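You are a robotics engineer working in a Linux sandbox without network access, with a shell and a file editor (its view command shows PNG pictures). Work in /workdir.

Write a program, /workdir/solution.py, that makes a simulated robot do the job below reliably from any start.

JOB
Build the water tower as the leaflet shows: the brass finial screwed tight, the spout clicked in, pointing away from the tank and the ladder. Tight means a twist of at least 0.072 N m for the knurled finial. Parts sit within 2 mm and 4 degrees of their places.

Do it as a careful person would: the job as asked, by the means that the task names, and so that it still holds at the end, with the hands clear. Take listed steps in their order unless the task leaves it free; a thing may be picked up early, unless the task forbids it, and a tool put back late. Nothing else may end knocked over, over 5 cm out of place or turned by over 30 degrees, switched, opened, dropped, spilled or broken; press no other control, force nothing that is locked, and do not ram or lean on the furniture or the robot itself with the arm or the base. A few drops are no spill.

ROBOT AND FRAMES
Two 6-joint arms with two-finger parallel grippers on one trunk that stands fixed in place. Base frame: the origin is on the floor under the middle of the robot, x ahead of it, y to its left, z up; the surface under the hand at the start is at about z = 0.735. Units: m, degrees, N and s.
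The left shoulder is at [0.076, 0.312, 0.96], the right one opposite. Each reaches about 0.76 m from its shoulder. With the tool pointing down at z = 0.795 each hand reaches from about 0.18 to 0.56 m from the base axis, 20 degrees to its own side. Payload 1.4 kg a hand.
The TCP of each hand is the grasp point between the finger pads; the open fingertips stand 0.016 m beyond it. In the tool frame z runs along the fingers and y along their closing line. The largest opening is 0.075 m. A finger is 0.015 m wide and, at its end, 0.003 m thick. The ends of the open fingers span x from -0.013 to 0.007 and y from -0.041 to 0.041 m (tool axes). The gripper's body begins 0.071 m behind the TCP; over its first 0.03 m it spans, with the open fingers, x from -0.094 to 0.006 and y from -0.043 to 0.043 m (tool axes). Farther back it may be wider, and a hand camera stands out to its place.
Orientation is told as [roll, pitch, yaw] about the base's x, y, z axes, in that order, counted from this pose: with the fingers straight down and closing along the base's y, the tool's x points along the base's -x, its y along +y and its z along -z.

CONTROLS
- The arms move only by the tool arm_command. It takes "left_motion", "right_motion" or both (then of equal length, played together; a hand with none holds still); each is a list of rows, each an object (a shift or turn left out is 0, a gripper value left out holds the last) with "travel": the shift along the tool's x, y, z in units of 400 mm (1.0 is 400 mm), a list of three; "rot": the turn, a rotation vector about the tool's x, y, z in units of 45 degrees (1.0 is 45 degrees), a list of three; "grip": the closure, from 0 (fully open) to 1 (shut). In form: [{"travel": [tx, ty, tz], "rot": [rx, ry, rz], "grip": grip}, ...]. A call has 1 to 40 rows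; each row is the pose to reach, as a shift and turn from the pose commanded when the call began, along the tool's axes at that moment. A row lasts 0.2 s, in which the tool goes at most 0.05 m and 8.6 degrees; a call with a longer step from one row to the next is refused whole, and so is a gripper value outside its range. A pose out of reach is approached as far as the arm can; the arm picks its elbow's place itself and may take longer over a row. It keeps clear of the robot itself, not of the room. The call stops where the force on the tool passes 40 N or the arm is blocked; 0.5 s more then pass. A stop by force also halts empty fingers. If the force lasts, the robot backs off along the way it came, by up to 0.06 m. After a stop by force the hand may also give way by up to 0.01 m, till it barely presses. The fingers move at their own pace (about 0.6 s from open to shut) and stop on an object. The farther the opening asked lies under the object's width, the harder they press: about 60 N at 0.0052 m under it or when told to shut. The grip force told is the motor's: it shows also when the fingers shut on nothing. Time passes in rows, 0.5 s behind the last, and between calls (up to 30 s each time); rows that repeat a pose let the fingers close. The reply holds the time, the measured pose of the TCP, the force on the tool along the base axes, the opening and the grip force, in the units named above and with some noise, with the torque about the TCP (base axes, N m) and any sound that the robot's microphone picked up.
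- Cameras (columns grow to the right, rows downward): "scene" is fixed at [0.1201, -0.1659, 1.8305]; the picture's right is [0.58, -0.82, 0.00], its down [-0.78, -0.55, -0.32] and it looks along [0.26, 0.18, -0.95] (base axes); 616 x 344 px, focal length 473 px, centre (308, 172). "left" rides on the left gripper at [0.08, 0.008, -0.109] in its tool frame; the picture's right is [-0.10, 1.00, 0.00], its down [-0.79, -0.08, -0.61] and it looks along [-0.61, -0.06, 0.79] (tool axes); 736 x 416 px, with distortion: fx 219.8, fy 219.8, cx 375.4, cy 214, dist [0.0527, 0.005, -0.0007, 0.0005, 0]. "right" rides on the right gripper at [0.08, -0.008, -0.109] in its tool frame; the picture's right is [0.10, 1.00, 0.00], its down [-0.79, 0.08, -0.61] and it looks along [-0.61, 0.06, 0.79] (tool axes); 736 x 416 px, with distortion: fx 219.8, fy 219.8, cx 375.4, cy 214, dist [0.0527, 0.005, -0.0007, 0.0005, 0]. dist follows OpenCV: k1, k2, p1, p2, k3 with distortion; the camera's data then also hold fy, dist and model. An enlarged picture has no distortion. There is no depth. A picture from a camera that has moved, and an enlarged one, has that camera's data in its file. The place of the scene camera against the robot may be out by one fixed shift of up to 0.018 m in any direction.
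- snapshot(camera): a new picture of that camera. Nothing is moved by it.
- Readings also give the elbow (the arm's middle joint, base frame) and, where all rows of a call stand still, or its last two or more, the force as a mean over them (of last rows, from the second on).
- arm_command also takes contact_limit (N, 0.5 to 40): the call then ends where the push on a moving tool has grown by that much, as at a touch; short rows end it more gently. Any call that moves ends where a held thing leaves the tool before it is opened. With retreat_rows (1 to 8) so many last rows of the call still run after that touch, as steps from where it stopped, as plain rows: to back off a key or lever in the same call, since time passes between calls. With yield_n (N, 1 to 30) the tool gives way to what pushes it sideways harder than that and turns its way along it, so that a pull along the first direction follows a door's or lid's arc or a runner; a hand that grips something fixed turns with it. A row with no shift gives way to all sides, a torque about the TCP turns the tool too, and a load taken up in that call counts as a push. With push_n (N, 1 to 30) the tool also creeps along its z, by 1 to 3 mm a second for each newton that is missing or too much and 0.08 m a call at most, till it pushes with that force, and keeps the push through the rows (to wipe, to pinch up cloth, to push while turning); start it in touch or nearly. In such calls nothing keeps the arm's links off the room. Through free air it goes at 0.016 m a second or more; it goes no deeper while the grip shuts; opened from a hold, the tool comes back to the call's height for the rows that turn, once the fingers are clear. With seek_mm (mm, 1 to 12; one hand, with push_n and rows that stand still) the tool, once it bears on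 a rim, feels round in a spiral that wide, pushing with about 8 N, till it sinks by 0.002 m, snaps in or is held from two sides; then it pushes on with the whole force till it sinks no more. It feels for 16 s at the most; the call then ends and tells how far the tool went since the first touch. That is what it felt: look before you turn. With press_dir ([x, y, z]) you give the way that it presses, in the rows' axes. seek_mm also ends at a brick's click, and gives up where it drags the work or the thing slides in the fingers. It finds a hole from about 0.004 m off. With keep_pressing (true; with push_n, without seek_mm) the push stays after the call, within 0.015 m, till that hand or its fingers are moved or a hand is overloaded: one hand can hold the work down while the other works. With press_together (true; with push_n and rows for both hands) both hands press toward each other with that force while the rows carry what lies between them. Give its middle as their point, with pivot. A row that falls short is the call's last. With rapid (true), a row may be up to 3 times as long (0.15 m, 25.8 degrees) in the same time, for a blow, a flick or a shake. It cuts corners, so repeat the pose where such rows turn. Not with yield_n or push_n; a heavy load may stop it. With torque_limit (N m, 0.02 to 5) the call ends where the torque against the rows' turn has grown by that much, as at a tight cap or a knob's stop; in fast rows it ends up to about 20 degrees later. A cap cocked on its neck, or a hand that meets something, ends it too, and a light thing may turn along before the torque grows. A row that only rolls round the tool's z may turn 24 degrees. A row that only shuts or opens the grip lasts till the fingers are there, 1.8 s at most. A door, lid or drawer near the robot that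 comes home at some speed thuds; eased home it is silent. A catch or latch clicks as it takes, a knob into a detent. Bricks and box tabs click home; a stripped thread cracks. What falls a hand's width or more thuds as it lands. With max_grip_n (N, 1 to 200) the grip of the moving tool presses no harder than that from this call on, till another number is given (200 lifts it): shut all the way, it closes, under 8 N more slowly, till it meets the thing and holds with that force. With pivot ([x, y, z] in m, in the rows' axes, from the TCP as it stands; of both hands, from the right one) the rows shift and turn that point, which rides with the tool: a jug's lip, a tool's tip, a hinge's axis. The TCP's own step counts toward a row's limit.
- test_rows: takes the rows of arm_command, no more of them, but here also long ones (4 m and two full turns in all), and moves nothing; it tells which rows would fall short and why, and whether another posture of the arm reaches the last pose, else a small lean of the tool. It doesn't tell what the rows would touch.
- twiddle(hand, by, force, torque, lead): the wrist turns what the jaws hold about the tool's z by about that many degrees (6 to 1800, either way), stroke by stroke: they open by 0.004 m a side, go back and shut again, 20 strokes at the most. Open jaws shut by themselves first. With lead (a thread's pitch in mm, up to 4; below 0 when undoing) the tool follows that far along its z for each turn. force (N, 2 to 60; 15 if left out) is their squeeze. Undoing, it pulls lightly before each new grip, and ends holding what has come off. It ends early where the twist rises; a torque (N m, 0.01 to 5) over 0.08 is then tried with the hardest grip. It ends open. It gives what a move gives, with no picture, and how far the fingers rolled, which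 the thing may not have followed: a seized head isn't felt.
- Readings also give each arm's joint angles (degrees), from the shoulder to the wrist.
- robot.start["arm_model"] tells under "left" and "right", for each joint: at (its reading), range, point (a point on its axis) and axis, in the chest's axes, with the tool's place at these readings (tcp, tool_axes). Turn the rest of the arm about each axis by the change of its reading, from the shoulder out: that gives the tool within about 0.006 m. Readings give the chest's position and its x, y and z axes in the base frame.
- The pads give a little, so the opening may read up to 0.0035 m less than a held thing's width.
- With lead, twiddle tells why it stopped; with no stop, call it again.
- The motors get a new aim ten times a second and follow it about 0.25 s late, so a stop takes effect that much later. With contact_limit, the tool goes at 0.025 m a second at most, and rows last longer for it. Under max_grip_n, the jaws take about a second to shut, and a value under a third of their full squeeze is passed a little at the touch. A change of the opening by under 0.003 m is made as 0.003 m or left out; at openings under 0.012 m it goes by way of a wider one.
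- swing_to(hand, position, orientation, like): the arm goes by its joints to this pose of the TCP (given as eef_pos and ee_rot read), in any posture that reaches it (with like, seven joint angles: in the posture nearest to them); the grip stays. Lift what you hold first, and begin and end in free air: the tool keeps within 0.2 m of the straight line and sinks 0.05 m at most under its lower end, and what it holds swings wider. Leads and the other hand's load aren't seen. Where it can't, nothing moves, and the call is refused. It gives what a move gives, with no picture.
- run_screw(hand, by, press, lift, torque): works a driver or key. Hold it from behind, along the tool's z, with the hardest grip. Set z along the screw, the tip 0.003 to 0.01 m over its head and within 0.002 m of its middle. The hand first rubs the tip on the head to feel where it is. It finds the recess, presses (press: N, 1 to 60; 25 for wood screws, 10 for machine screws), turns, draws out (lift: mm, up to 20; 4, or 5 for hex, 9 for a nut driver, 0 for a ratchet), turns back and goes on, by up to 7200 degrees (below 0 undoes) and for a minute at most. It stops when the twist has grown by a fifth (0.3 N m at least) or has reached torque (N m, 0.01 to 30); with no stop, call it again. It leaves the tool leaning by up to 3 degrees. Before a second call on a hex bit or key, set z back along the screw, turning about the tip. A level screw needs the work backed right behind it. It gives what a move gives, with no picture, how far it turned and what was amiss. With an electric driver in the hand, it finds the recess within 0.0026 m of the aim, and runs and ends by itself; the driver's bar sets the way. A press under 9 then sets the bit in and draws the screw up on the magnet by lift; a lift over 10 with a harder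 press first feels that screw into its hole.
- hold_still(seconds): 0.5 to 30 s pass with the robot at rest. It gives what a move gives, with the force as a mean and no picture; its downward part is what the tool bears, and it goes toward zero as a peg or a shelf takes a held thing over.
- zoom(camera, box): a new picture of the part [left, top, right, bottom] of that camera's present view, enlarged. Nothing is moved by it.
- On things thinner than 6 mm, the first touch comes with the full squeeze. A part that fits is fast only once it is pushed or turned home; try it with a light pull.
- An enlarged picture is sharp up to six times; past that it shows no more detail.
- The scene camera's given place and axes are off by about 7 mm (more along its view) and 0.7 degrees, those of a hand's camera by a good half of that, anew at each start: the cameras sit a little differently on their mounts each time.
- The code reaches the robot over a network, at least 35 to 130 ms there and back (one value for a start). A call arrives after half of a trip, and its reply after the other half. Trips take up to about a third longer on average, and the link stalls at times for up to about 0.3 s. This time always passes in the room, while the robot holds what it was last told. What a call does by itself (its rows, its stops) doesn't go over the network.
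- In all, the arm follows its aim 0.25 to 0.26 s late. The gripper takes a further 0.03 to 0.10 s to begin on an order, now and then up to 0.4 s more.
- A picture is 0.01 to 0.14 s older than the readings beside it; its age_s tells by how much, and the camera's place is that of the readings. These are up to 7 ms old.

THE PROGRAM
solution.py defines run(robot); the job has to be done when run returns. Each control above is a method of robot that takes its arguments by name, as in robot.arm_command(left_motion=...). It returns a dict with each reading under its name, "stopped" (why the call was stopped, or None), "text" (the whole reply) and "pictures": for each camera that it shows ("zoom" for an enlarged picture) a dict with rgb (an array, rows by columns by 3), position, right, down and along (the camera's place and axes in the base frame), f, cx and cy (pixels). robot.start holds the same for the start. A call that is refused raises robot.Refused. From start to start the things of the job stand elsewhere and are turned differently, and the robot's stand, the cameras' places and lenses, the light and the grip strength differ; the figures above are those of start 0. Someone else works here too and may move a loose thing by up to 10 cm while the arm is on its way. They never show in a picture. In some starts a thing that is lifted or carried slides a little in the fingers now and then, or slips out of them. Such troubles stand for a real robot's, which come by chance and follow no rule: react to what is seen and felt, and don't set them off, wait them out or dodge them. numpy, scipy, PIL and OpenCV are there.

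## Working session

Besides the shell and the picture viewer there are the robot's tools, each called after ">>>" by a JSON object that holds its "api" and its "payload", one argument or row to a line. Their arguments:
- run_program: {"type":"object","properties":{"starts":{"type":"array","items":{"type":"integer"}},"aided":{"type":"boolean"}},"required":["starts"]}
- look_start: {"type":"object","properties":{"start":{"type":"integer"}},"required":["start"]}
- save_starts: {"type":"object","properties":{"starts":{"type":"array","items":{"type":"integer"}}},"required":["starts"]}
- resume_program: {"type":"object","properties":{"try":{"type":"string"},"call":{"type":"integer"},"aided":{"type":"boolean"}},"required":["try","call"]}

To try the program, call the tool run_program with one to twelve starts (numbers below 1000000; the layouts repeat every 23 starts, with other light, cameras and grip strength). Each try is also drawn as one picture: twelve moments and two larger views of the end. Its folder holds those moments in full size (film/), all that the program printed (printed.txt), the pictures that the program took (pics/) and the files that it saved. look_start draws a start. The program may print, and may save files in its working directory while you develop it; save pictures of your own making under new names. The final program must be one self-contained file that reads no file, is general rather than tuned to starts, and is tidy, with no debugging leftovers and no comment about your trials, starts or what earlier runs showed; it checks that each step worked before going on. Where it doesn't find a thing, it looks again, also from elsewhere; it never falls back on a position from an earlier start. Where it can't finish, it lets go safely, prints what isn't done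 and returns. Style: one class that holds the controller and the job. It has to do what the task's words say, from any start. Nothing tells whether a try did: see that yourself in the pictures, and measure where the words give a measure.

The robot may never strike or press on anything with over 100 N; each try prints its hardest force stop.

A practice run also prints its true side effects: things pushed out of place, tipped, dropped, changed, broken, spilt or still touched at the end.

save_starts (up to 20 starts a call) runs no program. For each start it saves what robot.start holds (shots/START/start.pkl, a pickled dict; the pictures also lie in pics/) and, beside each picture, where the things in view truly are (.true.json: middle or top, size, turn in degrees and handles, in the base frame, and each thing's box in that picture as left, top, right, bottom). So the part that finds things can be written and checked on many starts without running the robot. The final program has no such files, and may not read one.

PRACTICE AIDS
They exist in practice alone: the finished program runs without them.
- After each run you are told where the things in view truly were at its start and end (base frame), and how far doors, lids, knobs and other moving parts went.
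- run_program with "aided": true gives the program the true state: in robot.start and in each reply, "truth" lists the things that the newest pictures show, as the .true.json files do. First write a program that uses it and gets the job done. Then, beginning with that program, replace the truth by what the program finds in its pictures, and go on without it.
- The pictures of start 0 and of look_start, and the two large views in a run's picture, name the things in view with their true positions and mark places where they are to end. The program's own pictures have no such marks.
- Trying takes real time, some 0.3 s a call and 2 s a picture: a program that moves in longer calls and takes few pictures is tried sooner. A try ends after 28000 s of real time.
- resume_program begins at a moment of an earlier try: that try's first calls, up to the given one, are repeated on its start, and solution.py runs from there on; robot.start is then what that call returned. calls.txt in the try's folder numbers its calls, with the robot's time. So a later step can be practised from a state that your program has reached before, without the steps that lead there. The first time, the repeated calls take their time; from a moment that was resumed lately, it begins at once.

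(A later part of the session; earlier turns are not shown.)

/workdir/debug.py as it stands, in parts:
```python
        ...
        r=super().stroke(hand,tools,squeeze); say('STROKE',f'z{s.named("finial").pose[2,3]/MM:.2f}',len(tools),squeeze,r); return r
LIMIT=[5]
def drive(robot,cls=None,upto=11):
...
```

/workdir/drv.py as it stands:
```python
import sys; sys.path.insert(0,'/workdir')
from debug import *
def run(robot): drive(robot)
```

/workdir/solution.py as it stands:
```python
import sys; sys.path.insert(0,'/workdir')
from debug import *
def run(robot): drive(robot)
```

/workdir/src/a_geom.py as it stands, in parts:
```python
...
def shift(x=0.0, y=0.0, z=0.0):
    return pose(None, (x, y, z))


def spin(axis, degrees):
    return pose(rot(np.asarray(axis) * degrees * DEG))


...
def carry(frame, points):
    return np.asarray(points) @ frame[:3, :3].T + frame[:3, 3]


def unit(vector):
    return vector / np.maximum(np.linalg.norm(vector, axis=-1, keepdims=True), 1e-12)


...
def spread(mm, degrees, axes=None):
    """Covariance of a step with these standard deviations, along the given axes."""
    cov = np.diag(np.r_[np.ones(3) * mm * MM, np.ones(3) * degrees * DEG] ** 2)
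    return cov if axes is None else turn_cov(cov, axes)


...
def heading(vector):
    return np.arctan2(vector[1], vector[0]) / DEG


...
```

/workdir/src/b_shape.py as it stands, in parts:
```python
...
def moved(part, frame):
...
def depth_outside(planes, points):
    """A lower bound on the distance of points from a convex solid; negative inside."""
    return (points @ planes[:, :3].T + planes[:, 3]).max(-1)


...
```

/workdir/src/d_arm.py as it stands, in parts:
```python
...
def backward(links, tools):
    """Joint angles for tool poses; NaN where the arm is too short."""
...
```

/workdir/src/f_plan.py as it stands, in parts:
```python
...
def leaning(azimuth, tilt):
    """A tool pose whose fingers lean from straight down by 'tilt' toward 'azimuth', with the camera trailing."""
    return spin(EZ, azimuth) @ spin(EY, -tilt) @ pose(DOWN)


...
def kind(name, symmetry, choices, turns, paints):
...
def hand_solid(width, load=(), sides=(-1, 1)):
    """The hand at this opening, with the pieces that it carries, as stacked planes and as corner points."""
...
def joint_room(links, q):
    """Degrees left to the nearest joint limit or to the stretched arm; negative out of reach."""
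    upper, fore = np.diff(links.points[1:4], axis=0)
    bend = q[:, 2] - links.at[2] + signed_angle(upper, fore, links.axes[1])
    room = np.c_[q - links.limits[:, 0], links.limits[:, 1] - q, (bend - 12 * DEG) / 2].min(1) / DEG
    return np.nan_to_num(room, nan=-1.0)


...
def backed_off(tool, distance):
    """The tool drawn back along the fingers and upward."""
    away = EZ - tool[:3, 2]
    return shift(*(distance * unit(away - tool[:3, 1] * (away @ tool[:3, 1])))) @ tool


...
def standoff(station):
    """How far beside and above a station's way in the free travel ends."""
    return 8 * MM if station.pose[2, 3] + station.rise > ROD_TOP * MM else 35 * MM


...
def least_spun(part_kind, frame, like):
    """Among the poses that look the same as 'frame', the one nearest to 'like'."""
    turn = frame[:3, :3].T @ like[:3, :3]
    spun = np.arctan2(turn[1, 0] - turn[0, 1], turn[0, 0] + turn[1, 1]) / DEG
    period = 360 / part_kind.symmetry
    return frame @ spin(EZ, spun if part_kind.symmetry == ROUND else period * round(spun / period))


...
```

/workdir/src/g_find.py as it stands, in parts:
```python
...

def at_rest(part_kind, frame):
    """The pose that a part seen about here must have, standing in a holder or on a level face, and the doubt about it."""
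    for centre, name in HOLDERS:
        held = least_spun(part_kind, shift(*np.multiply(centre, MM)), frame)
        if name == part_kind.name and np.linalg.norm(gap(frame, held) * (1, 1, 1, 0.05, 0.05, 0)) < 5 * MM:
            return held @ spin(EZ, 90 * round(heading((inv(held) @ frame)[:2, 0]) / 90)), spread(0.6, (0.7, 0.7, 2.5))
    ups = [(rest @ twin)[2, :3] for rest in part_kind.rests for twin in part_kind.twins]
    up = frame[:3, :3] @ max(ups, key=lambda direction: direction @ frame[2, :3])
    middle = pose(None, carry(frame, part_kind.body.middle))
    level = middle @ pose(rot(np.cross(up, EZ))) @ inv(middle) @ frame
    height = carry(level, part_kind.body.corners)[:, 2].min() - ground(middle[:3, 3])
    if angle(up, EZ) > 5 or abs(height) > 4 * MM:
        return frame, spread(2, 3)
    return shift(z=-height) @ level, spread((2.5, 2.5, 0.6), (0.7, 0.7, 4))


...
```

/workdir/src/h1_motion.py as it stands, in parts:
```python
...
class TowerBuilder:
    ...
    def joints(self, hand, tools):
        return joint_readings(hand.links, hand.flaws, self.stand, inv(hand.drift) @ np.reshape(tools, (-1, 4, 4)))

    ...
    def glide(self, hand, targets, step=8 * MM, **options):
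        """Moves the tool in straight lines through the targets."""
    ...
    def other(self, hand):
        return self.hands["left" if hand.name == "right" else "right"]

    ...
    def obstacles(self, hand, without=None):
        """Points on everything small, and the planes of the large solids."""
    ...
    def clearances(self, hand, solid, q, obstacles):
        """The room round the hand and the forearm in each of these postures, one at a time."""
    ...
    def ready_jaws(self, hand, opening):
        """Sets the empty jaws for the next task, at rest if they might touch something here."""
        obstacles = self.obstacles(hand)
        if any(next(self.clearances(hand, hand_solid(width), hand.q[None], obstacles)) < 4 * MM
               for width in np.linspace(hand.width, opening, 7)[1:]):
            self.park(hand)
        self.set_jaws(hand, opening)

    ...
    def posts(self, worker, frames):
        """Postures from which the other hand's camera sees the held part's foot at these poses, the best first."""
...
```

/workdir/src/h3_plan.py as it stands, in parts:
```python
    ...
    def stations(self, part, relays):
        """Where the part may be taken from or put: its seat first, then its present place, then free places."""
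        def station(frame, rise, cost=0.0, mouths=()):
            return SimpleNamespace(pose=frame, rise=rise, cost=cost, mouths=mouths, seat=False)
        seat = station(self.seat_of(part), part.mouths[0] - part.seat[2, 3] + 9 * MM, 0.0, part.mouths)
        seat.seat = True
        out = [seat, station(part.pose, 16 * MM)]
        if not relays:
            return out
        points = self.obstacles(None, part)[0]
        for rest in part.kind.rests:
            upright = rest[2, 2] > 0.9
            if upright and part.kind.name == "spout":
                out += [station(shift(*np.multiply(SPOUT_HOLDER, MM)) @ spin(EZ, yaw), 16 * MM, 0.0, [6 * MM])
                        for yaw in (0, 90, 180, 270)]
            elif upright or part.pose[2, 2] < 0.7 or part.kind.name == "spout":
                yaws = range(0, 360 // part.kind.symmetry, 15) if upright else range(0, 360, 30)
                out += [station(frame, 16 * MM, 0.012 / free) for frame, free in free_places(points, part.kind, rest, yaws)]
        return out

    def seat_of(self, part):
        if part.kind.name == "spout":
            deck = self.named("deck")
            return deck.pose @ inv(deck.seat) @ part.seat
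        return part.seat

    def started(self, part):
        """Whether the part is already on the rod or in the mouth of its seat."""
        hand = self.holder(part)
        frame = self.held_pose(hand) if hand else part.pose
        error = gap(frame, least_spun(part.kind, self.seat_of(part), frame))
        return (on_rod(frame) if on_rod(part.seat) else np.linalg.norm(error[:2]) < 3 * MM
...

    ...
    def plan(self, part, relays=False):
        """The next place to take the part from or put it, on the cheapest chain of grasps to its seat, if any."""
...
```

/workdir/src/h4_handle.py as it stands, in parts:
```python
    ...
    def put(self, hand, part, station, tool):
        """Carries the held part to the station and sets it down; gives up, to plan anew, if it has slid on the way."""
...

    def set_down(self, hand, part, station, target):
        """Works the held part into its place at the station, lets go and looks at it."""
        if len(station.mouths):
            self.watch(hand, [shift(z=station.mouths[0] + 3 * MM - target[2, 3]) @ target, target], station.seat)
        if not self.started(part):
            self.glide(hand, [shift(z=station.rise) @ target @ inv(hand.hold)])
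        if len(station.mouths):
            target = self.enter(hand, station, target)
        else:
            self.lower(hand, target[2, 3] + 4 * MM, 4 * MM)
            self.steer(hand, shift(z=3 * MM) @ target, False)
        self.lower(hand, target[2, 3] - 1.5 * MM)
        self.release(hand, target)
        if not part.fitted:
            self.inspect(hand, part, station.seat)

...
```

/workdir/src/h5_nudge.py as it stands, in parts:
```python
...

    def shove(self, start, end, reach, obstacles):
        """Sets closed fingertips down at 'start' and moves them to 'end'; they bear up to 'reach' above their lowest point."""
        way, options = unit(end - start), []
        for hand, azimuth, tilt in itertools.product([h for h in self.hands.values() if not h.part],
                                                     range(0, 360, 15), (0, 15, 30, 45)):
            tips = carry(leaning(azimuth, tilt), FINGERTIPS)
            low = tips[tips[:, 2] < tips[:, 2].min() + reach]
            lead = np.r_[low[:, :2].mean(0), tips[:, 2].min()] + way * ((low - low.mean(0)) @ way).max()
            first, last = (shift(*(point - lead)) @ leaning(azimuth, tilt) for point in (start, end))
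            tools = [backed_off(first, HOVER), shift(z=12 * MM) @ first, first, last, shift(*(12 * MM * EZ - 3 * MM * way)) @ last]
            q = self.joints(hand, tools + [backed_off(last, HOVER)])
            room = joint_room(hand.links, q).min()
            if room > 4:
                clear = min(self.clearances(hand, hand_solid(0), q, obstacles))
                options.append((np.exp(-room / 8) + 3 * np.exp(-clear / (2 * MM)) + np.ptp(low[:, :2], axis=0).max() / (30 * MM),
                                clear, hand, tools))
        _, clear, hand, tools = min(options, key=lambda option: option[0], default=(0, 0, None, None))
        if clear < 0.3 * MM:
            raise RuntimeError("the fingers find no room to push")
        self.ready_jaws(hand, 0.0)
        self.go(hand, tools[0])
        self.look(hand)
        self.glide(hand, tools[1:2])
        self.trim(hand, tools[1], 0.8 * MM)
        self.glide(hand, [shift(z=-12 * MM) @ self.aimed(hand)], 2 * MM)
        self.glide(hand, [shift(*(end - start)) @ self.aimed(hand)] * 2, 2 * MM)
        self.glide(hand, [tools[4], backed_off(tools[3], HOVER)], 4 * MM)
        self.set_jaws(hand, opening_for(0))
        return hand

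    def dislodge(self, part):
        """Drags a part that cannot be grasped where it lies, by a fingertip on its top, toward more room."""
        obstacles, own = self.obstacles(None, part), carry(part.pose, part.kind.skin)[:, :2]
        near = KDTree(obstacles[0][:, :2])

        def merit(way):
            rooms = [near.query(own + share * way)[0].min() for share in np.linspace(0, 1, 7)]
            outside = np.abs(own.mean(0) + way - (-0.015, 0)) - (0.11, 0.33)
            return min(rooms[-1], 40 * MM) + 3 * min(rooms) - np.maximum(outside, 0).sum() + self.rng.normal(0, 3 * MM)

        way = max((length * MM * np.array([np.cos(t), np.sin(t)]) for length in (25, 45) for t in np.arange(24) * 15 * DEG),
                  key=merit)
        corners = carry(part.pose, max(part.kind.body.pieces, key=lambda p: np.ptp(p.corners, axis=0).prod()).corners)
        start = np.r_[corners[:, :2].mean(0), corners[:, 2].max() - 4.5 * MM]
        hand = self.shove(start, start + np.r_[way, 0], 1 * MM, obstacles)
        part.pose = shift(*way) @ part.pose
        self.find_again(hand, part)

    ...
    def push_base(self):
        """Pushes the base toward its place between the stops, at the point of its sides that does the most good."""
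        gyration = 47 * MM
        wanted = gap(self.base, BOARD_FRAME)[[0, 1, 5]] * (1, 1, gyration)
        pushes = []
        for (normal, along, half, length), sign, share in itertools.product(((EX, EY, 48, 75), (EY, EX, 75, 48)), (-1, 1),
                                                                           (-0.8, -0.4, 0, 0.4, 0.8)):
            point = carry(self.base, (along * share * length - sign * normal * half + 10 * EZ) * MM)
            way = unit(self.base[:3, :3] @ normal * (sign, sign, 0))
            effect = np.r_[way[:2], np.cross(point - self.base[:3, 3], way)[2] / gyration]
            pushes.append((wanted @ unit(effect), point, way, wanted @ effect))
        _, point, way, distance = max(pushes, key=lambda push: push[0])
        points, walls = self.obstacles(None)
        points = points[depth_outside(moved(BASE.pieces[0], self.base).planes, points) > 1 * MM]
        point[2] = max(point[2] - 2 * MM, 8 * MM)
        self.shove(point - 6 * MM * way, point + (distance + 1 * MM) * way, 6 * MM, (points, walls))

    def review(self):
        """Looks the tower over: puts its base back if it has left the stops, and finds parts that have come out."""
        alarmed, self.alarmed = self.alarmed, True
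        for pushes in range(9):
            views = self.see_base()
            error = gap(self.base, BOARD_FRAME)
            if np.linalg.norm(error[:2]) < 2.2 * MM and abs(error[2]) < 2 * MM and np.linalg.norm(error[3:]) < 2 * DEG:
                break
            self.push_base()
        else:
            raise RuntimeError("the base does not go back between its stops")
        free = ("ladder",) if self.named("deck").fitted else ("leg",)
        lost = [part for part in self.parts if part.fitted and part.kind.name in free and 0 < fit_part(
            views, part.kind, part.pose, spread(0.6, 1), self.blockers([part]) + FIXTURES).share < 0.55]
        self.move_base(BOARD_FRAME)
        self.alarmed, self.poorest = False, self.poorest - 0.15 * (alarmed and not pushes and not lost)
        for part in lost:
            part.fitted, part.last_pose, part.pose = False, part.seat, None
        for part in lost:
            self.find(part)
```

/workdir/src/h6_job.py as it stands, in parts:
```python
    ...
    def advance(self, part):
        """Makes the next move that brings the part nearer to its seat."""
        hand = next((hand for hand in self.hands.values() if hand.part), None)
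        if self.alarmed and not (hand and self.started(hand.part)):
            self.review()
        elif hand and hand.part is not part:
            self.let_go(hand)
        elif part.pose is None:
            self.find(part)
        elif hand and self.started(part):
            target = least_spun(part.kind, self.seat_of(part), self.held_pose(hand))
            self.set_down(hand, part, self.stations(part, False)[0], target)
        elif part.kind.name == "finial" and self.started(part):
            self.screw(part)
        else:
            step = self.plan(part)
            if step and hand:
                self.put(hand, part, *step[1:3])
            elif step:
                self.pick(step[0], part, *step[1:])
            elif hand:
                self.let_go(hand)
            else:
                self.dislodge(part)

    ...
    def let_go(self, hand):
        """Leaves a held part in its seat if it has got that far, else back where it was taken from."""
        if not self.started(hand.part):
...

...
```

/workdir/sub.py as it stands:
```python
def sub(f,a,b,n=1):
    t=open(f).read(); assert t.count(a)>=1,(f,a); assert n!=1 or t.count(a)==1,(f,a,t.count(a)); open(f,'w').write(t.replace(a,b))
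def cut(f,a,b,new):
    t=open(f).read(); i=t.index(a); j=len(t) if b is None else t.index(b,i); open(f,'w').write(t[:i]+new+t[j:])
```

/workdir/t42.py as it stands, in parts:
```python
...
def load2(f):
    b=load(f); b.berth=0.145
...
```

```bash
cd /workdir && python3 - <<'E'
from sub import *
f='src/h5_nudge.py'
cut(f,'    def shove(','        self.ready_jaws(hand, 0.0)','''    def shove(self, start, end, reach, obstacles):
        """Sets closed fingertips down at 'start' and moves them to 'end'; gives the hand, if one has room for that.

        The fingers bear on the thing up to 'reach' above their lowest point.
        """
        way, options = unit(end - start), []
        for hand, azimuth, tilt in itertools.product([h for h in self.hands.values() if not h.part],
                                                     range(0, 360, 15), (0, 15, 30, 45)):
            tips = carry(leaning(azimuth, tilt), FINGERTIPS)
            lowest, low = (tips[tips[:, 2] < tips[:, 2].min() + height] for height in (1 * MM, reach))
            lead = np.r_[low[:, :2].mean(0), tips[:, 2].min()] + way * ((low - low.mean(0)) @ way).max()
            first, last = (shift(*(point - lead)) @ leaning(azimuth, tilt) for point in (start, end))
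            tools = [backed_off(first, HOVER), shift(z=12 * MM) @ first, first, last,
                     shift(*(12 * MM * EZ - 3 * MM * way)) @ last, backed_off(last, HOVER)]
            q = self.joints(hand, tools)
            room = joint_room(hand.links, q).min()
            clear = min(self.clearances(hand, hand_solid(0), q, obstacles)) if room > 4 else 0.0
            overhang = (low @ way).max() - (lowest @ way).max()
            if clear > 0.3 * MM:
                options.append((np.exp(-room / 8) + 3 * np.exp(-clear / (2 * MM)) + overhang / (5 * MM), hand, tools))
        if not options:
            return None
        _, hand, tools = min(options, key=lambda option: option[0])
''')
sub(f,'self.glide(hand, [tools[4], backed_off(tools[3], HOVER)], 4 * MM)','self.glide(hand, tools[4:], 4 * MM)')
sub(f,'''        part.pose = shift(*way) @ part.pose
''','''        if not hand:
            raise RuntimeError(f"the {part.kind.name} can be neither grasped nor pushed")
        part.pose = shift(*way) @ part.pose
''')
cut(f,'        _, point, way, distance = max(pushes','    def review(','''        points, walls = self.obstacles(None)
        points = points[depth_outside(moved(BASE.pieces[0], self.base).planes, points) > 1 * MM]
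        pushes.sort(key=lambda push: -push[0])
        for gain, point, way, distance in pushes:
            point[2] = max(point[2], 8 * MM)
            if gain > 0.4 * pushes[0][0] and self.shove(point - 6 * MM * way, point + (distance + 1 * MM) * way, 6 * MM,
                                                        (points, walls)):
                return
        for hand in self.hands.values():
            if hand.part:
                return self.put_back(hand)
        raise RuntimeError("the fingers find no room to push the base")

''')
sub(f,'+ 10 * EZ) * MM)','+ 8 * EZ) * MM)')
sub('src/h3_plan.py','''        def station(frame, rise, cost=0.0, mouths=()):
            return SimpleNamespace(pose=frame, rise=rise, cost=cost, mouths=mouths, seat=False)
        seat = station(self.seat_of(part), part.mouths[0] - part.seat[2, 3] + 9 * MM, 0.0, part.mouths)
        seat.seat = True
        out = [seat, station(part.pose, 16 * MM)]
''','''        def station(frame, cost=0.0):
            mouths = [6 * MM] if holder_of(part.kind, frame) is not None else []
            return SimpleNamespace(pose=frame, rise=16 * MM, cost=cost, mouths=mouths, seat=False)
        rise = part.mouths[0] - part.seat[2, 3] + 9 * MM
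        out = [SimpleNamespace(pose=self.seat_of(part), rise=rise, cost=0.0, mouths=part.mouths, seat=True), station(part.pose)]
''')
sub('src/h3_plan.py','''                out += [station(shift(*np.multiply(SPOUT_HOLDER, MM)) @ spin(EZ, yaw), 16 * MM, 0.0, [6 * MM])
                        for yaw in (0, 90, 180, 270)]''','''                out += [station(shift(*np.multiply(SPOUT_HOLDER, MM)) @ spin(EZ, yaw)) for yaw in (0, 90, 180, 270)]''')
sub('src/h3_plan.py','station(frame, 16 * MM, 0.012 / free)','station(frame, 0.012 / free)')
cut('src/g_find.py','def at_rest(','    ups = [','''def holder_of(part_kind, frame):
    """The exact pose in one of the part's holders that this pose comes close to, if any."""
    for centre, name in HOLDERS:
        held = least_spun(part_kind, shift(*np.multiply(centre, MM)), frame)
        if name == part_kind.name and np.linalg.norm(gap(frame, held) * (1, 1, 1, 0.05, 0.05, 0)) < 5 * MM:
            return held @ spin(EZ, 90 * round(heading((inv(held) @ frame)[:2, 0]) / 90))
    return None


def at_rest(part_kind, frame):
    """The pose that a part seen about here must have, standing in a holder or on a level face, and the doubt about it."""
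    held = holder_of(part_kind, frame)
    if held is not None:
        return held, spread(0.6, (0.7, 0.7, 2.5))
''')
sub('src/h4_handle.py','''    def set_down(self''','''    def put_back(self, hand):
        self.put(hand, hand.part, self.stations(hand.part, False)[1], hand.part.pose @ inv(hand.hold))

    def set_down(self''')
sub('src/h6_job.py','''        elif hand and hand.part is not part:
            self.let_go(hand)''','''        elif hand and hand.part is not part:
            self.put_back(hand)''')
sub('src/h6_job.py','''            elif hand:
                self.let_go(hand)''','''            elif hand:
                self.put_back(hand)''')
E
cat > t43.py <<'E'
from t42 import *
for run in ('0','9','16','22','3'):
  out=[]
  for f in sorted(glob.glob(f'runs/024_start{run}/states/*.pkl')):
    b=load2(f); hs=[h for h in b.hands.values() if h.part]
    if not hs or b.started(hs[0].part): continue
    h=hs[0]; r=b.plan(h.part)
    if r is None: out.append('NONE'); continue
    hh,st,T,w=r; tg=T@h.hold
    if not len(st.mouths): continue
    h.q=b.joints(h,backed_off(shift(z=st.rise)@T,standoff(st)))[0]
    o=b.other(h); o.q=backward(o.links,(shift(0.25,(1 if o.name=='left' else -1)*0.47,1.0)@leaning((1 if o.name=='left' else -1)*40,15))[None])[0]
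    n=[]
    for b.berth in (0,0.145,0.165): n.append(len(list(b.posts(h,[shift(z=st.mouths[0]+0.003-tg[2,3])@tg,tg]))))
    out.append(f'{h.part.kind.name}{h.name[0]}:{n[0]}/{n[1]}/{n[2]}')
  print(run,*out,flush=True)
E
python3 t42.py; python3 t43.py
```

```text
None (52.8,84.0,7.4;t89.8,y88.8)
shove [40.318 84.041  9.706] [ 79.29  106.541   9.706]
hand left
az-30/t45 [17.228 94.735 66.766]
3.542672872543335
shove [-71.868  -0.767  10.   ] [-47.182   0.959  10.   ]
hand left
az-45/t45 [-93.792  16.15   67.06 ]
0.15633487701416016
shove [65.961 29.16  10.   ] [47.146 30.476 10.   ]
hand left
az-60/t45 [60.239 49.827 67.06 ]
0.12191414833068848
shove [  0. 101.   8.] [ 0. 74.  8.]
hand left
az-15/t45 [-23.556 110.529  65.06 ]
0.17578601837158203
shove [   0. -101.    8.] [  0. -74.   8.]
shove [ -19.2 -101.     8. ] [-19.2 -74.    8. ]
shove [  19.2 -101.     8. ] [ 19.2 -74.    8. ]
shove [ -38.4 -101.     8. ] [-38.4 -74.    8. ]
shove [  38.4 -101.     8. ] [ 38.4 -74.    8. ]
az0/t48 [  4.201 199.786  82.756]
0.495929479598999
shove [ 63.599 -49.711   8.   ] [ 46.392 -52.745   8.   ]
shove [-63.599  49.711   8.   ] [-46.392  52.745   8.   ]
hand left
az-75/t45 [-73.373  72.657  65.06 ]
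0.29598069190979004
0184_leg 0 0.67230224609375
0071_shaft 17 0.7380523681640625
0 shaftr:69/46/32 legl:144/89/58 legr:132/84/66 legl:54/25/11 legl:40/15/3 deckr:120/79/50 tankr:106/81/61 roofr:94/73/48 finialr:49/27/16 ladderr:113/94/70 spoutr:141/87/58 spoutl:48/26/16
9 shaftl:53/30/17 legl:147/83/55 legr:143/84/55 legl:64/38/26 legl:53/33/21 deckr:117/83/53 tankr:79/56/38 roofr:77/56/39 finialr:151/112/76 ladderl:44/29/17 spoutl:88/55/42 spoutl:88/55/42 spoutl:148/94/67
16 shaftr:65/40/28 legl:149/94/65 legr:142/84/62 legl:59/32/18 legl:44/21/10 legr:72/44/27 deckr:119/80/48 tankr:103/77/53 roofr:94/74/53 finialr:55/29/18 ladderr:123/101/76 spoutr:123/70/41 spoutl:56/35/23
22 shaftr:58/37/25 legl:146/86/55 legr:140/83/63 legl:55/33/21 legl:41/24/14 deckr:139/104/80 tankr:79/59/40 roofr:92/69/49 finialr:45/26/15 ladderr:117/98/72 ladderr:117/98/70
3 shaftr:48/31/19 legl:137/88/64 legr:139/92/68 legl:54/39/26 legl:47/34/25 deckr:111/87/71 tankr:86/65/46 roofr:82/63/46 finialr:88/64/45 ladderl:48/35/28
```

```bash
cd /workdir && cp runs/024_start11/states/0302_leg.pkl resume.pkl && cp drv.py solution.py
```

```text
(no output)
```

>>> {"api": "resume_program", "payload": {
  "try": "024_start11",
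  "call": 302
}}

```text
start 11: the program ran to its end; ended at 1508 s after 627 calls; force stops 0; side effects: tower leg2 is still touched; picture: runs/025_start11/film.png
truly, at the start (base frame, m): boarded pipe shaft middle [0.39, -0.04, 0.775], turned 66.0 degrees; timber leg middle [0.54, 0.17, 0.778], turned -90.0 degrees; timber leg middle [0.54, 0.125, 0.778], turned -90.0 degrees; timber leg middle [0.54, 0.08, 0.778], turned -90.0 degrees; timber leg middle [0.54, 0.035, 0.778], turned -90.0 degrees; plank deck middle [0.395, -0.45, 0.751], turned 1.0 degrees; stave tank middle [0.558, -0.266, 0.769], turned 69.0 degrees; conical roof middle [0.576, -0.364, 0.754], turned 77.0 degrees; ladder middle [0.46, 0.18, 0.79], turned -90.0 degrees; knurled finial middle [0.51, -0.471, 0.751], turned 6.0 degrees; filler spout middle [0.542, 0.229, 0.75], turned 74.0 degrees; blue lead middle [0.64, 0.422, 0.737]; tower base middle [0.515, -0.12, 0.822], turned -90.0 degrees; green club t-shirt middle [0.484, -0.78, 0.765], its own corners (two of the hem, then the upper outer ends) [[0.406, -0.759, 0.737], [0.473, -0.809, 0.74], [0.471, -0.866, 0.736], [0.429, -0.691, 0.736]], the middle of its top edge [0.582, -0.805, 0.744], 18% lying open
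truly, at the end (base frame, m): boarded pipe shaft middle [0.517, -0.12, 0.785], turned 1.0 degrees; timber leg middle [0.254, -0.46, 0.988], turned -130.0 degrees; timber leg middle [0.599, -0.044, 0.749], turned -178.0 degrees; plank deck middle [0.395, -0.45, 0.751], turned 1.0 degrees; stave tank middle [0.558, -0.266, 0.769], turned 69.0 degrees; conical roof middle [0.576, -0.364, 0.754], turned 77.0 degrees; ladder middle [0.46, 0.18, 0.79], turned -90.0 degrees; knurled finial middle [0.51, -0.474, 0.751], turned -85.0 degrees; tower base middle [0.519, -0.119, 0.824], turned -89.0 degrees; blue project board middle [0.61, -0.12, 0.742], turned -90.0 degrees; water tower leaflet middle [0.767, -0.12, 0.877], turned -90.0 degrees
[334] leg Setback: the tower does not look as it should
[452] leg Setback: the base does not go back between its stops
[573] leg Setback: the base does not go back between its stops
[694] leg Setback: the base does not go back between its stops
[808] leg Setback: the base does not go back between its stops
[929] leg Traceback (most recent call last):
  File "/workdir/debug.py", line 71, in advance
    try: super().advance(part)
         ~~~~~~~~~~~~~~~^^^^^^
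  File "<all>", line 2127, in advance
    self.review()
    ~~~~~~~~~~~^^
  File "<all>", line 2105, in review
    raise RuntimeError("the base does not go back between its stops")
RuntimeError: the base does not go back between its stops

During handling of the above exception, another exception occurred:

Traceback (most recent call last):
  File "/workdir/debug.py", line 75, in advance
    if s.setbacks>LIMIT[0]: raise KeyError('too many setbacks: '+str(e))
                            ^^^^^^^^^^^^^^^^^^^^^^^^^^^^^^^^^^^^^^^^^^^^
KeyError: 'too many setbacks: the base does not go back between its stops'
leg:8m/0t@929
end calls 929 pics 147 clock 1507.5 O [ 0.519 -0.102  0.744]
shaft*(-0.3,0.7,11.2;t2.8,y90.8) leg*(20.0,23.6,10.6;t2.7,y-89.2) leg(-66.2,-203.0,0.3;t0.3,y-60.1) leg(25.0,245.0,0.0;t0.0,y0.0) leg(25.0,290.0,0.0;t0.0,y0.0) deck(-120.4,-331.4,4.7;t0.5,y90.6) tank(46.0,-146.1,-2.4;t0.6,y2.2) roof(60.9,-245.6,2.9;t0.5,y-0.1) finial(-17.1,-355.0,7.3;t90.0,y-174.6) ladder(-55.0,300.0,0.0;t0.0,y0.0) spout(9.5,370.3,5.4;t90.3,y-8.3)
```

```bash
cd /workdir; grep "BASE\|SHOVE\|SETBACK\|PLAN\|see_base" runs/025_start11/log.txt | head -60 | cut -c1-170; awk -F'[][]' '$2>=334 && $2<=368' runs/025_start11/log.txt | cut -c1-170
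```

```text
[302] PLAN leg right put az-60/t47 (-66.0,-204.0,0.0;t0.0,y30.0) w8 9.7s
[315] PLAN leg right take az-60/t44 (-65.9,-202.8,0.5;t0.6,y-59.8) w8 2.6s
[328] PLAN leg right put az90/t45 (21.0,-23.0,8.0;t0.0,y0.0) w8 0.0s
[334] SETBACK leg the tower does not look as it should ['advance', 'put', 'set_down', 'watch', 'register']
[339]   fit see_base 0.74/450 [-24.9   0.1   3.9  -0.2   3.7   0.6] sd [0.4 0.4 0.6 0.2 0.2 0.2]
[339] BASE (-24.9,0.1,3.9;t3.8,y0.6)
[339] SHOVE [-78.3  -0.5  15. ] [-46.4  -0.1  15. ]
[352]   fit see_base 0.75/450 [ 8.7 -0.1 -0.1 -0.  -0.3  0.5] sd [0.4 0.4 0.6 0.2 0.2 0.2]
[352] BASE (-16.2,0.0,3.8;t3.4,y1.1)
[352] SHOVE [-69.6  -1.   14.6] [-46.4  -0.5  14.6]
[364]   fit see_base 0.74/450 [ 1.8  0.   0.1 -0.  -0.2  0. ] sd [0.5 0.4 0.6 0.2 0.2 0.2]
[364] BASE (-14.4,0.1,3.9;t3.3,y1.1)
[364] SHOVE [-67.9  -1.   14.6] [-46.5  -0.6  14.6]
[375]   fit see_base 0.75/450 [ 1.5  0.1  0.   0.1 -0.1  0.1] sd [0.5 0.4 0.6 0.2 0.2 0.2]
[375] BASE (-12.9,0.1,3.9;t3.2,y1.2)
[375] SHOVE [-66.4  -1.   14.5] [-46.5  -0.6  14.5]
[389]   fit see_base 0.73/450 [ 4.8  0.1 -0.2  0.1 -0.1  0.1] sd [0.5 0.4 0.6 0.2 0.2 0.2]
[389] BASE (-8.1,0.2,3.7;t3.1,y1.3)
[389] SHOVE [-61.6  -1.   14.3] [-46.5  -0.6  14.3]
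[402]   fit see_base 0.73/450 [ 0.2 -0.1 -0.  -0.1  0.  -0. ] sd [0.5 0.4 0.6 0.2 0.2 0.2]
[402] BASE (-7.9,0.2,3.7;t3.1,y1.3)
[402] SHOVE [-61.4  -1.   14.3] [-46.5  -0.7  14.3]
[417]   fit see_base 0.72/450 [ 0.9  0.1  0.1  0.1 -0.1  0.1] sd [0.5 0.4 0.6 0.2 0.2 0.2]
[417] BASE (-7.0,0.2,3.8;t3.0,y1.3)
[417] SHOVE [-60.5  -1.   14.4] [-46.5  -0.7  14.4]
[430]   fit see_base 0.73/450 [ 0.1 -0.  -0.  -0.   0.  -0. ] sd [0.5 0.4 0.6 0.2 0.2 0.2]
[430] BASE (-6.9,0.2,3.8;t3.1,y1.3)
[430] SHOVE [-60.4  -1.   14.3] [-46.5  -0.7  14.3]
[442]   fit see_base 0.74/450 [ 0.2 -0.  -0.1  0.  -0.   0. ] sd [0.5 0.4 0.6 0.2 0.2 0.2]
[442] BASE (-6.7,0.2,3.7;t3.1,y1.3)
[442] SHOVE [-60.2  -1.   14.3] [-46.5  -0.7  14.3]
[452] SETBACK leg the base does not go back between its stops ['advance', 'review']
[457]   fit see_base 0.72/450 [ 0.2  0.  -0.  -0.  -0.1 -0. ] sd [0.5 0.4 0.6 0.2 0.2 0.2]
[457] BASE (-6.5,0.2,3.7;t3.0,y1.3)
[457] SHOVE [-60.   -1.   14.2] [-46.5  -0.7  14.2]
[470]   fit see_base 0.74/450 [0.3 0.1 0.1 0.  0.1 0. ] sd [0.5 0.4 0.6 0.2 0.2 0.2]
[470] BASE (-6.2,0.3,3.8;t3.0,y1.3)
[470] SHOVE [-59.7  -0.9  14.3] [-46.5  -0.6  14.3]
[483]   fit see_base 0.74/450 [ 0.3  0.   0.  -0.  -0.   0. ] sd [0.5 0.4 0.6 0.2 0.2 0.2]
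[483] BASE (-5.8,0.3,3.8;t3.0,y1.3)
[483] SHOVE [-59.3  -0.9  14.3] [-46.5  -0.6  14.3]
[498]   fit see_base 0.74/450 [-0.1 -0.   0.  -0.   0.  -0. ] sd [0.5 0.4 0.6 0.2 0.2 0.2]
[498] BASE (-5.9,0.3,3.8;t3.1,y1.3)
[498] SHOVE [-59.4  -0.9  14.4] [-46.5  -0.6  14.4]
[510]   fit see_base 0.74/450 [ 0.4 -0.1 -0.2  0.  -0.1 -0. ] sd [0.5 0.4 0.6 0.2 0.2 0.2]
[510] BASE (-5.5,0.1,3.6;t3.0,y1.3)
[510] SHOVE [-59.  -1.  14.] [-46.5  -0.8  14. ]
[525]   fit see_base 0.74/450 [-0.1  0.1  0.2  0.   0.   0. ] sd [0.5 0.4 0.6 0.2 0.2 0.2]
[525] BASE (-5.5,0.3,3.7;t3.0,y1.3)
[525] SHOVE [-59.   -0.9  14.2] [-46.5  -0.6  14.2]
[540]   fit see_base 0.75/450 [ 0. -0.  0.  0.  0.  0.] sd [0.5 0.4 0.6 0.2 0.2 0.2]
[540] BASE (-5.5,0.2,3.7;t3.0,y1.3)
[540] SHOVE [-59.   -1.   14.2] [-46.5  -0.7  14.2]
[552]   fit see_base 0.75/450 [-0.   0.   0.1  0.   0.   0. ] sd [0.5 0.4 0.6 0.2 0.2 0.2]
[552] BASE (-5.5,0.3,3.8;t3.0,y1.3)
[552] SHOVE [-59.   -0.9  14.3] [-46.5  -0.7  14.3]
[564]   fit see_base 0.74/450 [ 0.9 -0.1 -0.2 -0.1 -0.  -0. ] sd [0.5 0.4 0.6 0.2 0.2 0.2]
[564] BASE (-4.6,0.2,3.6;t3.0,y1.3)
[564] SHOVE [-58.1  -1.   14.1] [-46.5  -0.7  14.1]
[573] SETBACK leg the base does not go back between its stops ['advance', 'review']
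[334]   fit register 0.41/450 [ 0.4 -2.8  1.1 -0.  -0.6  0.6] sd [0.4 0.4 0.4 0.1 0.2 0.2]
[334] SETBACK leg the tower does not look as it should ['advance', 'put', 'set_down', 'watch', 'register']
[335] recover r n3 lag [ 0.1 -0.2 -3.4 -0.   0.2 -0.1] F [ 1.7 -0.1 -3.2] w7.6 part (22.6,-38.8,63.6;t0.9,y89.6)
[336] travel r n27 lag [ 0.5  0.3  0.1 -0.2 -0.4  0.4] F [ 1.8 -1.3  1.6] w7.6 part (-277.1,-327.8,217.9;t33.8,y-40.7)
[337] travel l n11 lag [ 0.6 -1.1 -2.  -0.1 -0.4  0.6] F [ 0.4 -0.1 -1.3] w74.9 tcp [-124.2   99.   228.8]
[339]   fit look 0.71/749 [1.7 0.7 1.  0.  0.2 0.2] sd [0.5 0.5 0.6 0.1 0.1 0.1]
[339]   fit see_base 0.74/450 [-24.9   0.1   3.9  -0.2   3.7   0.6] sd [0.4 0.4 0.6 0.2 0.2 0.2]
[339] BASE (-24.9,0.1,3.9;t3.8,y0.6)
[339] SHOVE [-78.3  -0.5  15. ] [-46.4  -0.1  15. ]
[340] set_jaws l n4 lag [-0.2 -0.4  0.5 -0.1 -0.2  0.1] F [-0.1  0.   0.5] w0.0 tcp [-126.5   98.3  230.1]
[341] travel l n10 lag [-0.3 -0.1  3.2 -0.   0.1 -0.3] F [-0.1 -0.1  1.3] w0.0 tcp [-100.7   16.6   75.3]
[342]   fit look 0.81/217 [ 0.2 -0.2  0.1  0.1  0.2 -0.2] sd [0.2 0.3 0.5 0.1 0.1 0.1]
[343] shove l n5 lag [-1.4  0.8 -0.1 -0.   0.1  0. ] F [-3.7  3.6  2.1] w0.0 tcp [-89.7   5.4  42.4]
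[344] trim l n1 lag [-0.6 -1.1  0.8 -0.3 -0.1  0.1] F [-2.6  4.2  1.6] w0.0 tcp [-87.5   2.8  43.3]
[345] trim l n1 lag [-0.8 -0.3  0.  -0.3 -0.   0.1] F [ 1.3 -2.5  0.7] w0.0 tcp [-88.2   4.8  42. ]
[346] shove l n6 lag [-0.7  0.1  0.4 -0.2  0.   0.1] F [-3.9  3.8  2.4] w0.0 tcp [-88.2   5.2  30.4]
[347] shove l n17 lag [-18.3  -0.5  -0.2   0.1   4.5  -1.4] F [-16.1  12.6  18.2] w0.0 tcp [-74.4   5.2  30.5]
[348] shove l n13 lag [-0.3 -2.6 -1.2 -0.6  0.1  0.1] F [ 2.1 -3.5 -1.3] w0.0 tcp [-68.8  14.6  70.9]
[349] set_jaws l n1 lag [-0.2 -2.4 -1.3 -0.5  0.1 -0.1] F [ 0.4 -0.8 -1.2] w12.9 tcp [-68.7  14.8  70.8]
[350] travel l n11 lag [ 0.8 -0.7 -2.  -0.  -0.3 -0. ] F [-0.2  0.8 -1.7] w12.9 tcp [-122.5   99.6  228.6]
[352]   fit look 0.87/763 [1.3 0.1 0.9 0.1 0.1 0.3] sd [0.5 0.5 0.6 0.1 0.1 0. ]
[352]   fit see_base 0.75/450 [ 8.7 -0.1 -0.1 -0.  -0.3  0.5] sd [0.4 0.4 0.6 0.2 0.2 0.2]
[352] BASE (-16.2,0.0,3.8;t3.4,y1.1)
[352] SHOVE [-69.6  -1.   14.6] [-46.4  -0.5  14.6]
[353] set_jaws l n4 lag [-0.3 -0.4 -1.1  0.  -0.1 -0.1] F [ 2.1 -0.9 -1.5] w0.0 tcp [-125.1   99.   228.3]
[354] travel l n10 lag [-1.3 -0.3  2.  -0.   0.3 -0.1] F [ 0.2 -0.1  2.4] w0.0 tcp [-93.   15.9  73.8]
[355]   fit look 0.84/223 [-0.3 -0.5  0.2  0.   0.1 -0.1] sd [0.3 0.3 0.4 0.1 0.1 0.1]
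[356] shove l n5 lag [-1.3  0.7  0.4  0.   0.2  0.1] F [-3.6  3.4  1.5] w0.0 tcp [-80.9   4.7  42.5]
[357] trim l n1 lag [-0.9  0.2 -0.  -0.   0.4  0.1] F [-1.7  2.7  1.6] w0.0 tcp [-79.2   3.6  41.8]
[358] shove l n6 lag [-0.4 -0.2  1.3 -0.   0.4  0.1] F [-0.5  1.1  0.7] w0.0 tcp [-78.7   3.3  31. ]
[359] shove l n13 lag [-12.1  -0.3  -0.2   0.3   2.7  -0.8] F [-13.2  10.5  14.1] w0.0 tcp [-67.5   3.7  29.9]
[360] shove l n13 lag [-0.2 -1.9 -1.  -0.5 -0.2 -0. ] F [ 2.4 -4.5 -2. ] w0.0 tcp [-68.6  14.8  70.7]
[361] set_jaws l n1 lag [-0.2 -1.2 -0.8 -0.2  0.2  0.1] F [-0.5  0.9 -1. ] w12.9 tcp [-68.7  15.5  70.9]
[362] travel l n10 lag [-0.2 -1.3 -1.6  0.  -0.1 -0.2] F [-0.4  0.9 -0.8] w12.9 tcp [-123.9   99.1  229.2]
[364]   fit look 0.83/746 [ 1.4 -0.1  0.9  0.2  0.2  0.3] sd [0.5 0.5 0.6 0.1 0.1 0.1]
[364]   fit see_base 0.74/450 [ 1.8  0.   0.1 -0.  -0.2  0. ] sd [0.5 0.4 0.6 0.2 0.2 0.2]
[364] BASE (-14.4,0.1,3.9;t3.3,y1.1)
[364] SHOVE [-67.9  -1.   14.6] [-46.5  -0.6  14.6]
[365] set_jaws l n4 lag [-0.6 -0.3 -0.9  0.  -0.1 -0.1] F [ 3.1 -3.2  1.2] w0.0 tcp [-126.    99.1  229. ]
[366] travel l n10 lag [-0.1  0.6  1.2 -0.1  0.2  0.1] F [-1.1  2.4  1.4] w0.0 tcp [-90.1  16.8  72.8]
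[367]   fit look 0.81/225 [-0.1 -0.7  0.   0.1  0.1 -0.1] sd [0.2 0.3 0.4 0.1 0.1 0.1]
[368] shove l n5 lag [-0.4  0.6  0.  -0.1  0.2  0.2] F [-2.   2.4  1.8] w0.0 tcp [-78.2   4.6  42.1]
```

View /workdir/runs/025_start11/film.png

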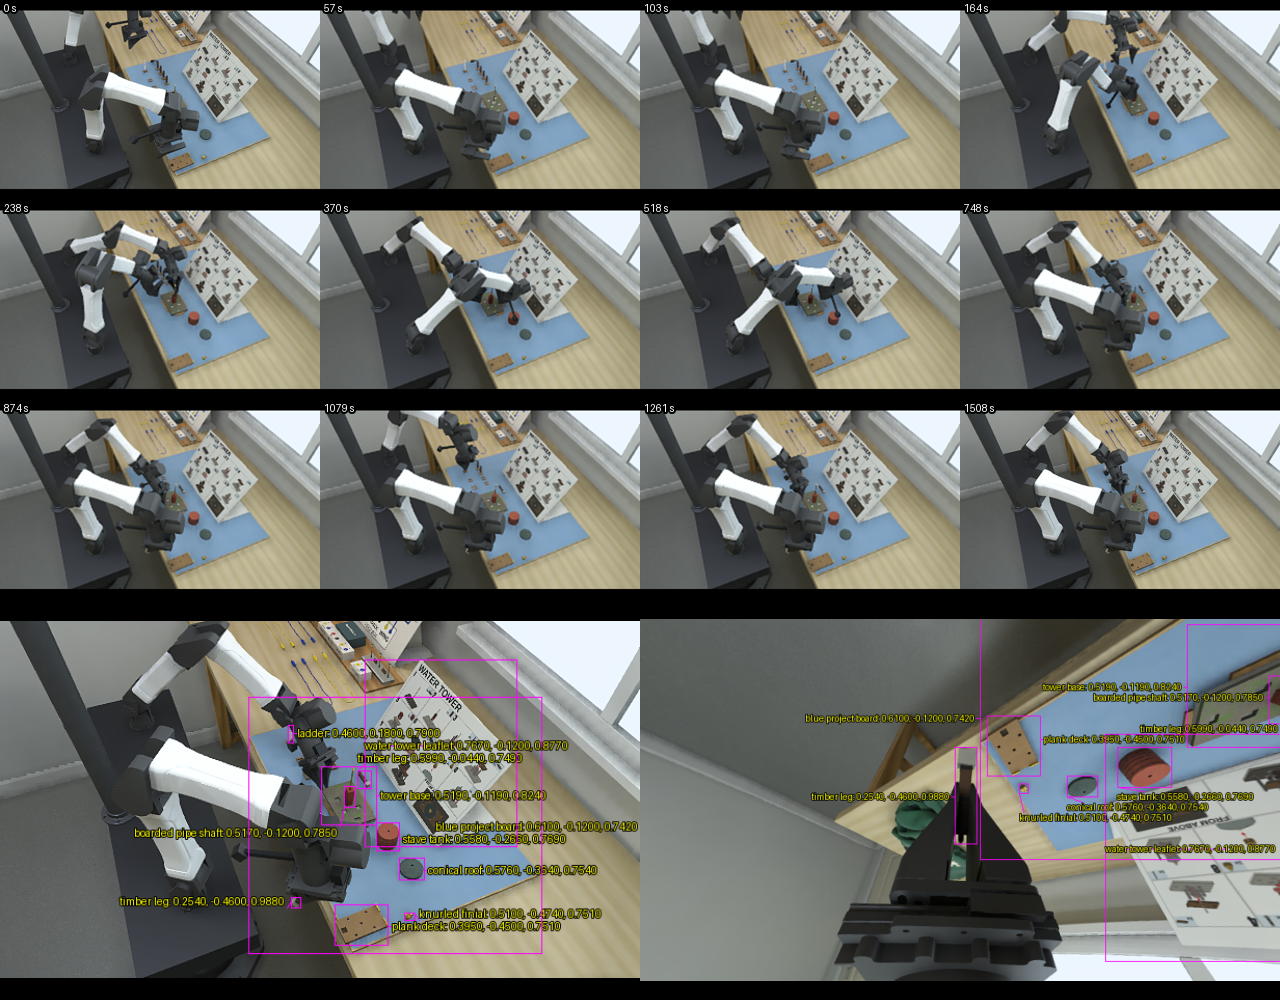

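```bash
cd /workdir && python3 - <<'E'
from sub import *
f='src/h5_nudge.py'
sub(f,'''            lowest, low = (tips[tips[:, 2] < tips[:, 2].min() + height] for height in (1 * MM, reach))''','''            lower, low = (tips[tips[:, 2] < tips[:, 2].min() + height] for height in (max(reach - 3 * MM, 1 * MM), reach))''')
sub(f,'(lowest @ way).max()','(lower @ way).max()')
sub(f,'overhang / (5 * MM)','overhang / (1.5 * MM)')
sub(f,'+ 8 * EZ) * MM)','+ 14 * EZ) * MM)')
cut(f,'            point[2] = max(point[2], 8 * MM)','                return\n','''            start = np.r_[point[:2], 7 * MM] - 6 * MM * way
            if gain > 0.4 * pushes[0][0] and self.shove(start, start + (distance + 10 * MM) * way, point[2] - 8 * MM, (points, walls)):
''')
sub(f,'''at the point of its sides that does the most good."""''','''a little past it as the arm gives way, where that does most good."""''')
sub(f,'''"""Pushes the base toward its place between the stops, a little''','''"""Pushes the base toward its place, a little''')
E
sed -n '/def push_base/,/def review/p' src/h5_nudge.py; python3 t42.py; ls runs/025_start11/states; cp runs/025_start11/states/0335_leg.pkl resume.pkl; sed -i 's/^LIMIT=\[5\]/LIMIT=[3]/' debug.py
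```

```text
    def push_base(self):
        """Pushes the base toward its place, a little past it as the arm gives way, where that does most good."""
        gyration = 47 * MM
        wanted = gap(self.base, BOARD_FRAME)[[0, 1, 5]] * (1, 1, gyration)
        pushes = []
        for (normal, along, half, length), sign, share in itertools.product(((EX, EY, 48, 75), (EY, EX, 75, 48)), (-1, 1),
                                                                           (-0.8, -0.4, 0, 0.4, 0.8)):
            point = carry(self.base, (along * share * length - sign * normal * half + 14 * EZ) * MM)
            way = unit(self.base[:3, :3] @ normal * (sign, sign, 0))
            effect = np.r_[way[:2], np.cross(point - self.base[:3, 3], way)[2] / gyration]
            pushes.append((wanted @ unit(effect), point, way, wanted @ effect))
        points, walls = self.obstacles(None)
        points = points[depth_outside(moved(BASE.pieces[0], self.base).planes, points) > 1 * MM]
        pushes.sort(key=lambda push: -push[0])
        for gain, point, way, distance in pushes:
            start = np.r_[point[:2], 7 * MM] - 6 * MM * way
            if gain > 0.4 * pushes[0][0] and self.shove(start, start + (distance + 10 * MM) * way, point[2] - 8 * MM, (points, walls)):
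                return
        for hand in self.hands.values():
            if hand.part:
                return self.put_back(hand)
        raise RuntimeError("the fingers find no room to push the base")

    def review(self):
None (52.8,84.0,7.4;t89.8,y88.8)
shove [40.318 84.041  9.706] [ 79.29  106.541   9.706]
hand left
az-30/t45 [17.228 94.735 66.766]
3.486201047897339
shove [-71.868  -0.767   7.   ] [-44.189   1.169   7.   ]
hand left
az-45/t45 [-95.29   16.452  64.06 ]
0.16821002960205078
shove [65.961 29.16   7.   ] [44.154 30.685  7.   ]
hand left
az-60/t45 [61.599 50.179 64.06 ]
0.1381547451019287
shove [  0. 101.   7.] [ 0. 71.  7.]
hand left
az0/t30 [-16.321 104.582  67.163]
0.17328786849975586
shove [   0. -101.    7.] [  0. -71.   7.]
shove [ -19.2 -101.     7. ] [-19.2 -71.    7. ]
shove [  19.2 -101.     7. ] [ 19.2 -71.    7. ]
shove [ -38.4 -101.     7. ] [-38.4 -71.    7. ]
shove [  38.4 -101.     7. ] [ 38.4 -71.    7. ]
az0/t48 [  4.201 199.786  82.756]
0.5013144016265869
shove [ 63.599 -49.711   7.   ] [ 43.438 -53.266   7.   ]
shove [-63.599  49.711   7.   ] [-43.438  53.266   7.   ]
hand left
az-75/t30 [-70.939  64.927  67.163]
0.2756950855255127
0184_leg 0 0.7136216163635254
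0071_shaft 17 0.7678885459899902
0302_leg.pkl
0315_leg.pkl
0328_leg.pkl
0335_leg.pkl
0453_leg.pkl
0574_leg.pkl
0695_leg.pkl
0809_leg.pkl
0929_end.pkl
```

```bash
cd /workdir && sed -i 's/12 \* MM \* EZ - 3 \* MM \* way/12 * MM * EZ - 9 * MM * way/' src/h5_nudge.py && head -3 runs/025_start11/calls.txt; sed -n '334,336p' runs/025_start11/calls.txt; wc -l runs/025_start11/calls.txt
```

```text
1 0.8 s arm_command
2 1.6 s arm_command
3 5.7 s arm_command
334 519.3 s zoom
335 521.1 s arm_command
336 527.8 s arm_command
929 runs/025_start11/calls.txt
```

>>> {"api": "resume_program", "payload": {
  "try": "025_start11",
  "call": 335
}}

```text
start 11: the program ran to its end; ended at 836 s after 155 calls; force stops 0; side effects: none; picture: runs/026_start11/film.png
truly, at the start (base frame, m): boarded pipe shaft middle [0.39, -0.04, 0.775], turned 66.0 degrees; timber leg middle [0.54, 0.17, 0.778], turned -90.0 degrees; timber leg middle [0.54, 0.125, 0.778], turned -90.0 degrees; timber leg middle [0.54, 0.08, 0.778], turned -90.0 degrees; timber leg middle [0.54, 0.035, 0.778], turned -90.0 degrees; plank deck middle [0.395, -0.45, 0.751], turned 1.0 degrees; stave tank middle [0.558, -0.266, 0.769], turned 69.0 degrees; conical roof middle [0.576, -0.364, 0.754], turned 77.0 degrees; ladder middle [0.46, 0.18, 0.79], turned -90.0 degrees; knurled finial middle [0.51, -0.471, 0.751], turned 6.0 degrees; filler spout middle [0.542, 0.229, 0.75], turned 74.0 degrees; blue lead middle [0.64, 0.422, 0.737]; tower base middle [0.515, -0.12, 0.822], turned -90.0 degrees; green club t-shirt middle [0.484, -0.78, 0.765], its own corners (two of the hem, then the upper outer ends) [[0.406, -0.759, 0.737], [0.473, -0.809, 0.74], [0.471, -0.866, 0.736], [0.429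, -0.691, 0.736]], the middle of its top edge [0.582, -0.805, 0.744], 18% lying open
truly, at the end (base frame, m): boarded pipe shaft middle [0.516, -0.12, 0.783], turned 0.0 degrees; timber leg middle [0.54, 0.17, 0.778], turned -90.0 degrees; timber leg middle [0.54, 0.125, 0.778], turned -90.0 degrees; timber leg middle [0.537, -0.143, 0.786], turned 0.0 degrees; timber leg middle [0.599, -0.039, 0.749], turned -172.0 degrees; plank deck middle [0.395, -0.45, 0.751], turned 1.0 degrees; stave tank middle [0.558, -0.266, 0.769], turned 69.0 degrees; conical roof middle [0.576, -0.364, 0.754], turned 77.0 degrees; ladder middle [0.46, 0.18, 0.79], turned -90.0 degrees; knurled finial middle [0.51, -0.474, 0.751], turned -85.0 degrees; filler spout middle [0.542, 0.229, 0.75], turned 74.0 degrees; tower base middle [0.515, -0.119, 0.822], turned -90.0 degrees; blue project board middle [0.61, -0.12, 0.742], turned -90.0 degrees; water tower leaflet middle [0.767, -0.12, 0.877], turned -90.0 degrees
[490] leg Setback: the leg can be neither grasped nor pushed
[490] leg Setback: the leg can be neither grasped nor pushed
[490] leg Setback: the leg can be neither grasped nor pushed
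[490] leg Traceback (most recent call last):
  File "/workdir/debug.py", line 71, in advance
    try: super().advance(part)
         ~~~~~~~~~~~~~~~^^^^^^
  File "<all>", line 2145, in advance
    self.dislodge(part)
    ~~~~~~~~~~~~~^^^^^^
  File "<all>", line 2046, in dislodge
    raise RuntimeError(f"the {part.kind.name} can be neither grasped nor pushed")
RuntimeError: the leg can be neither grasped nor pushed

During handling of the above exception, another exception occurred:

Traceback (most recent call last):
  File "/workdir/debug.py", line 75, in advance
    if s.setbacks>LIMIT[0]: raise KeyError('too many setbacks: '+str(e))
                            ^^^^^^^^^^^^^^^^^^^^^^^^^^^^^^^^^^^^^^^^^^^^
KeyError: 'too many setbacks: the leg can be neither grasped nor pushed'
leg:2m/2t@430 leg:6m/0t@490
end calls 490 pics 67 clock 835.7 O [ 0.519 -0.102  0.744]
shaft*(0.3,-0.0,7.6;t0.0,y90.2) leg(304.5,541.0,-17.8;t106.0,y174.1) leg*(21.0,-23.3,8.0;t0.1,y89.8) leg(25.0,245.0,0.0;t0.0,y0.0) leg(25.0,290.0,0.0;t0.0,y0.0) deck(-120.4,-331.4,4.7;t0.5,y90.6) tank(46.0,-146.1,-2.4;t0.6,y2.2) roof(60.9,-245.6,2.9;t0.5,y-0.1) finial(-17.1,-355.0,7.3;t90.0,y-174.6) ladder(-55.0,300.0,0.0;t0.0,y0.0) spout(9.5,370.3,5.4;t90.3,y-8.3)
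```

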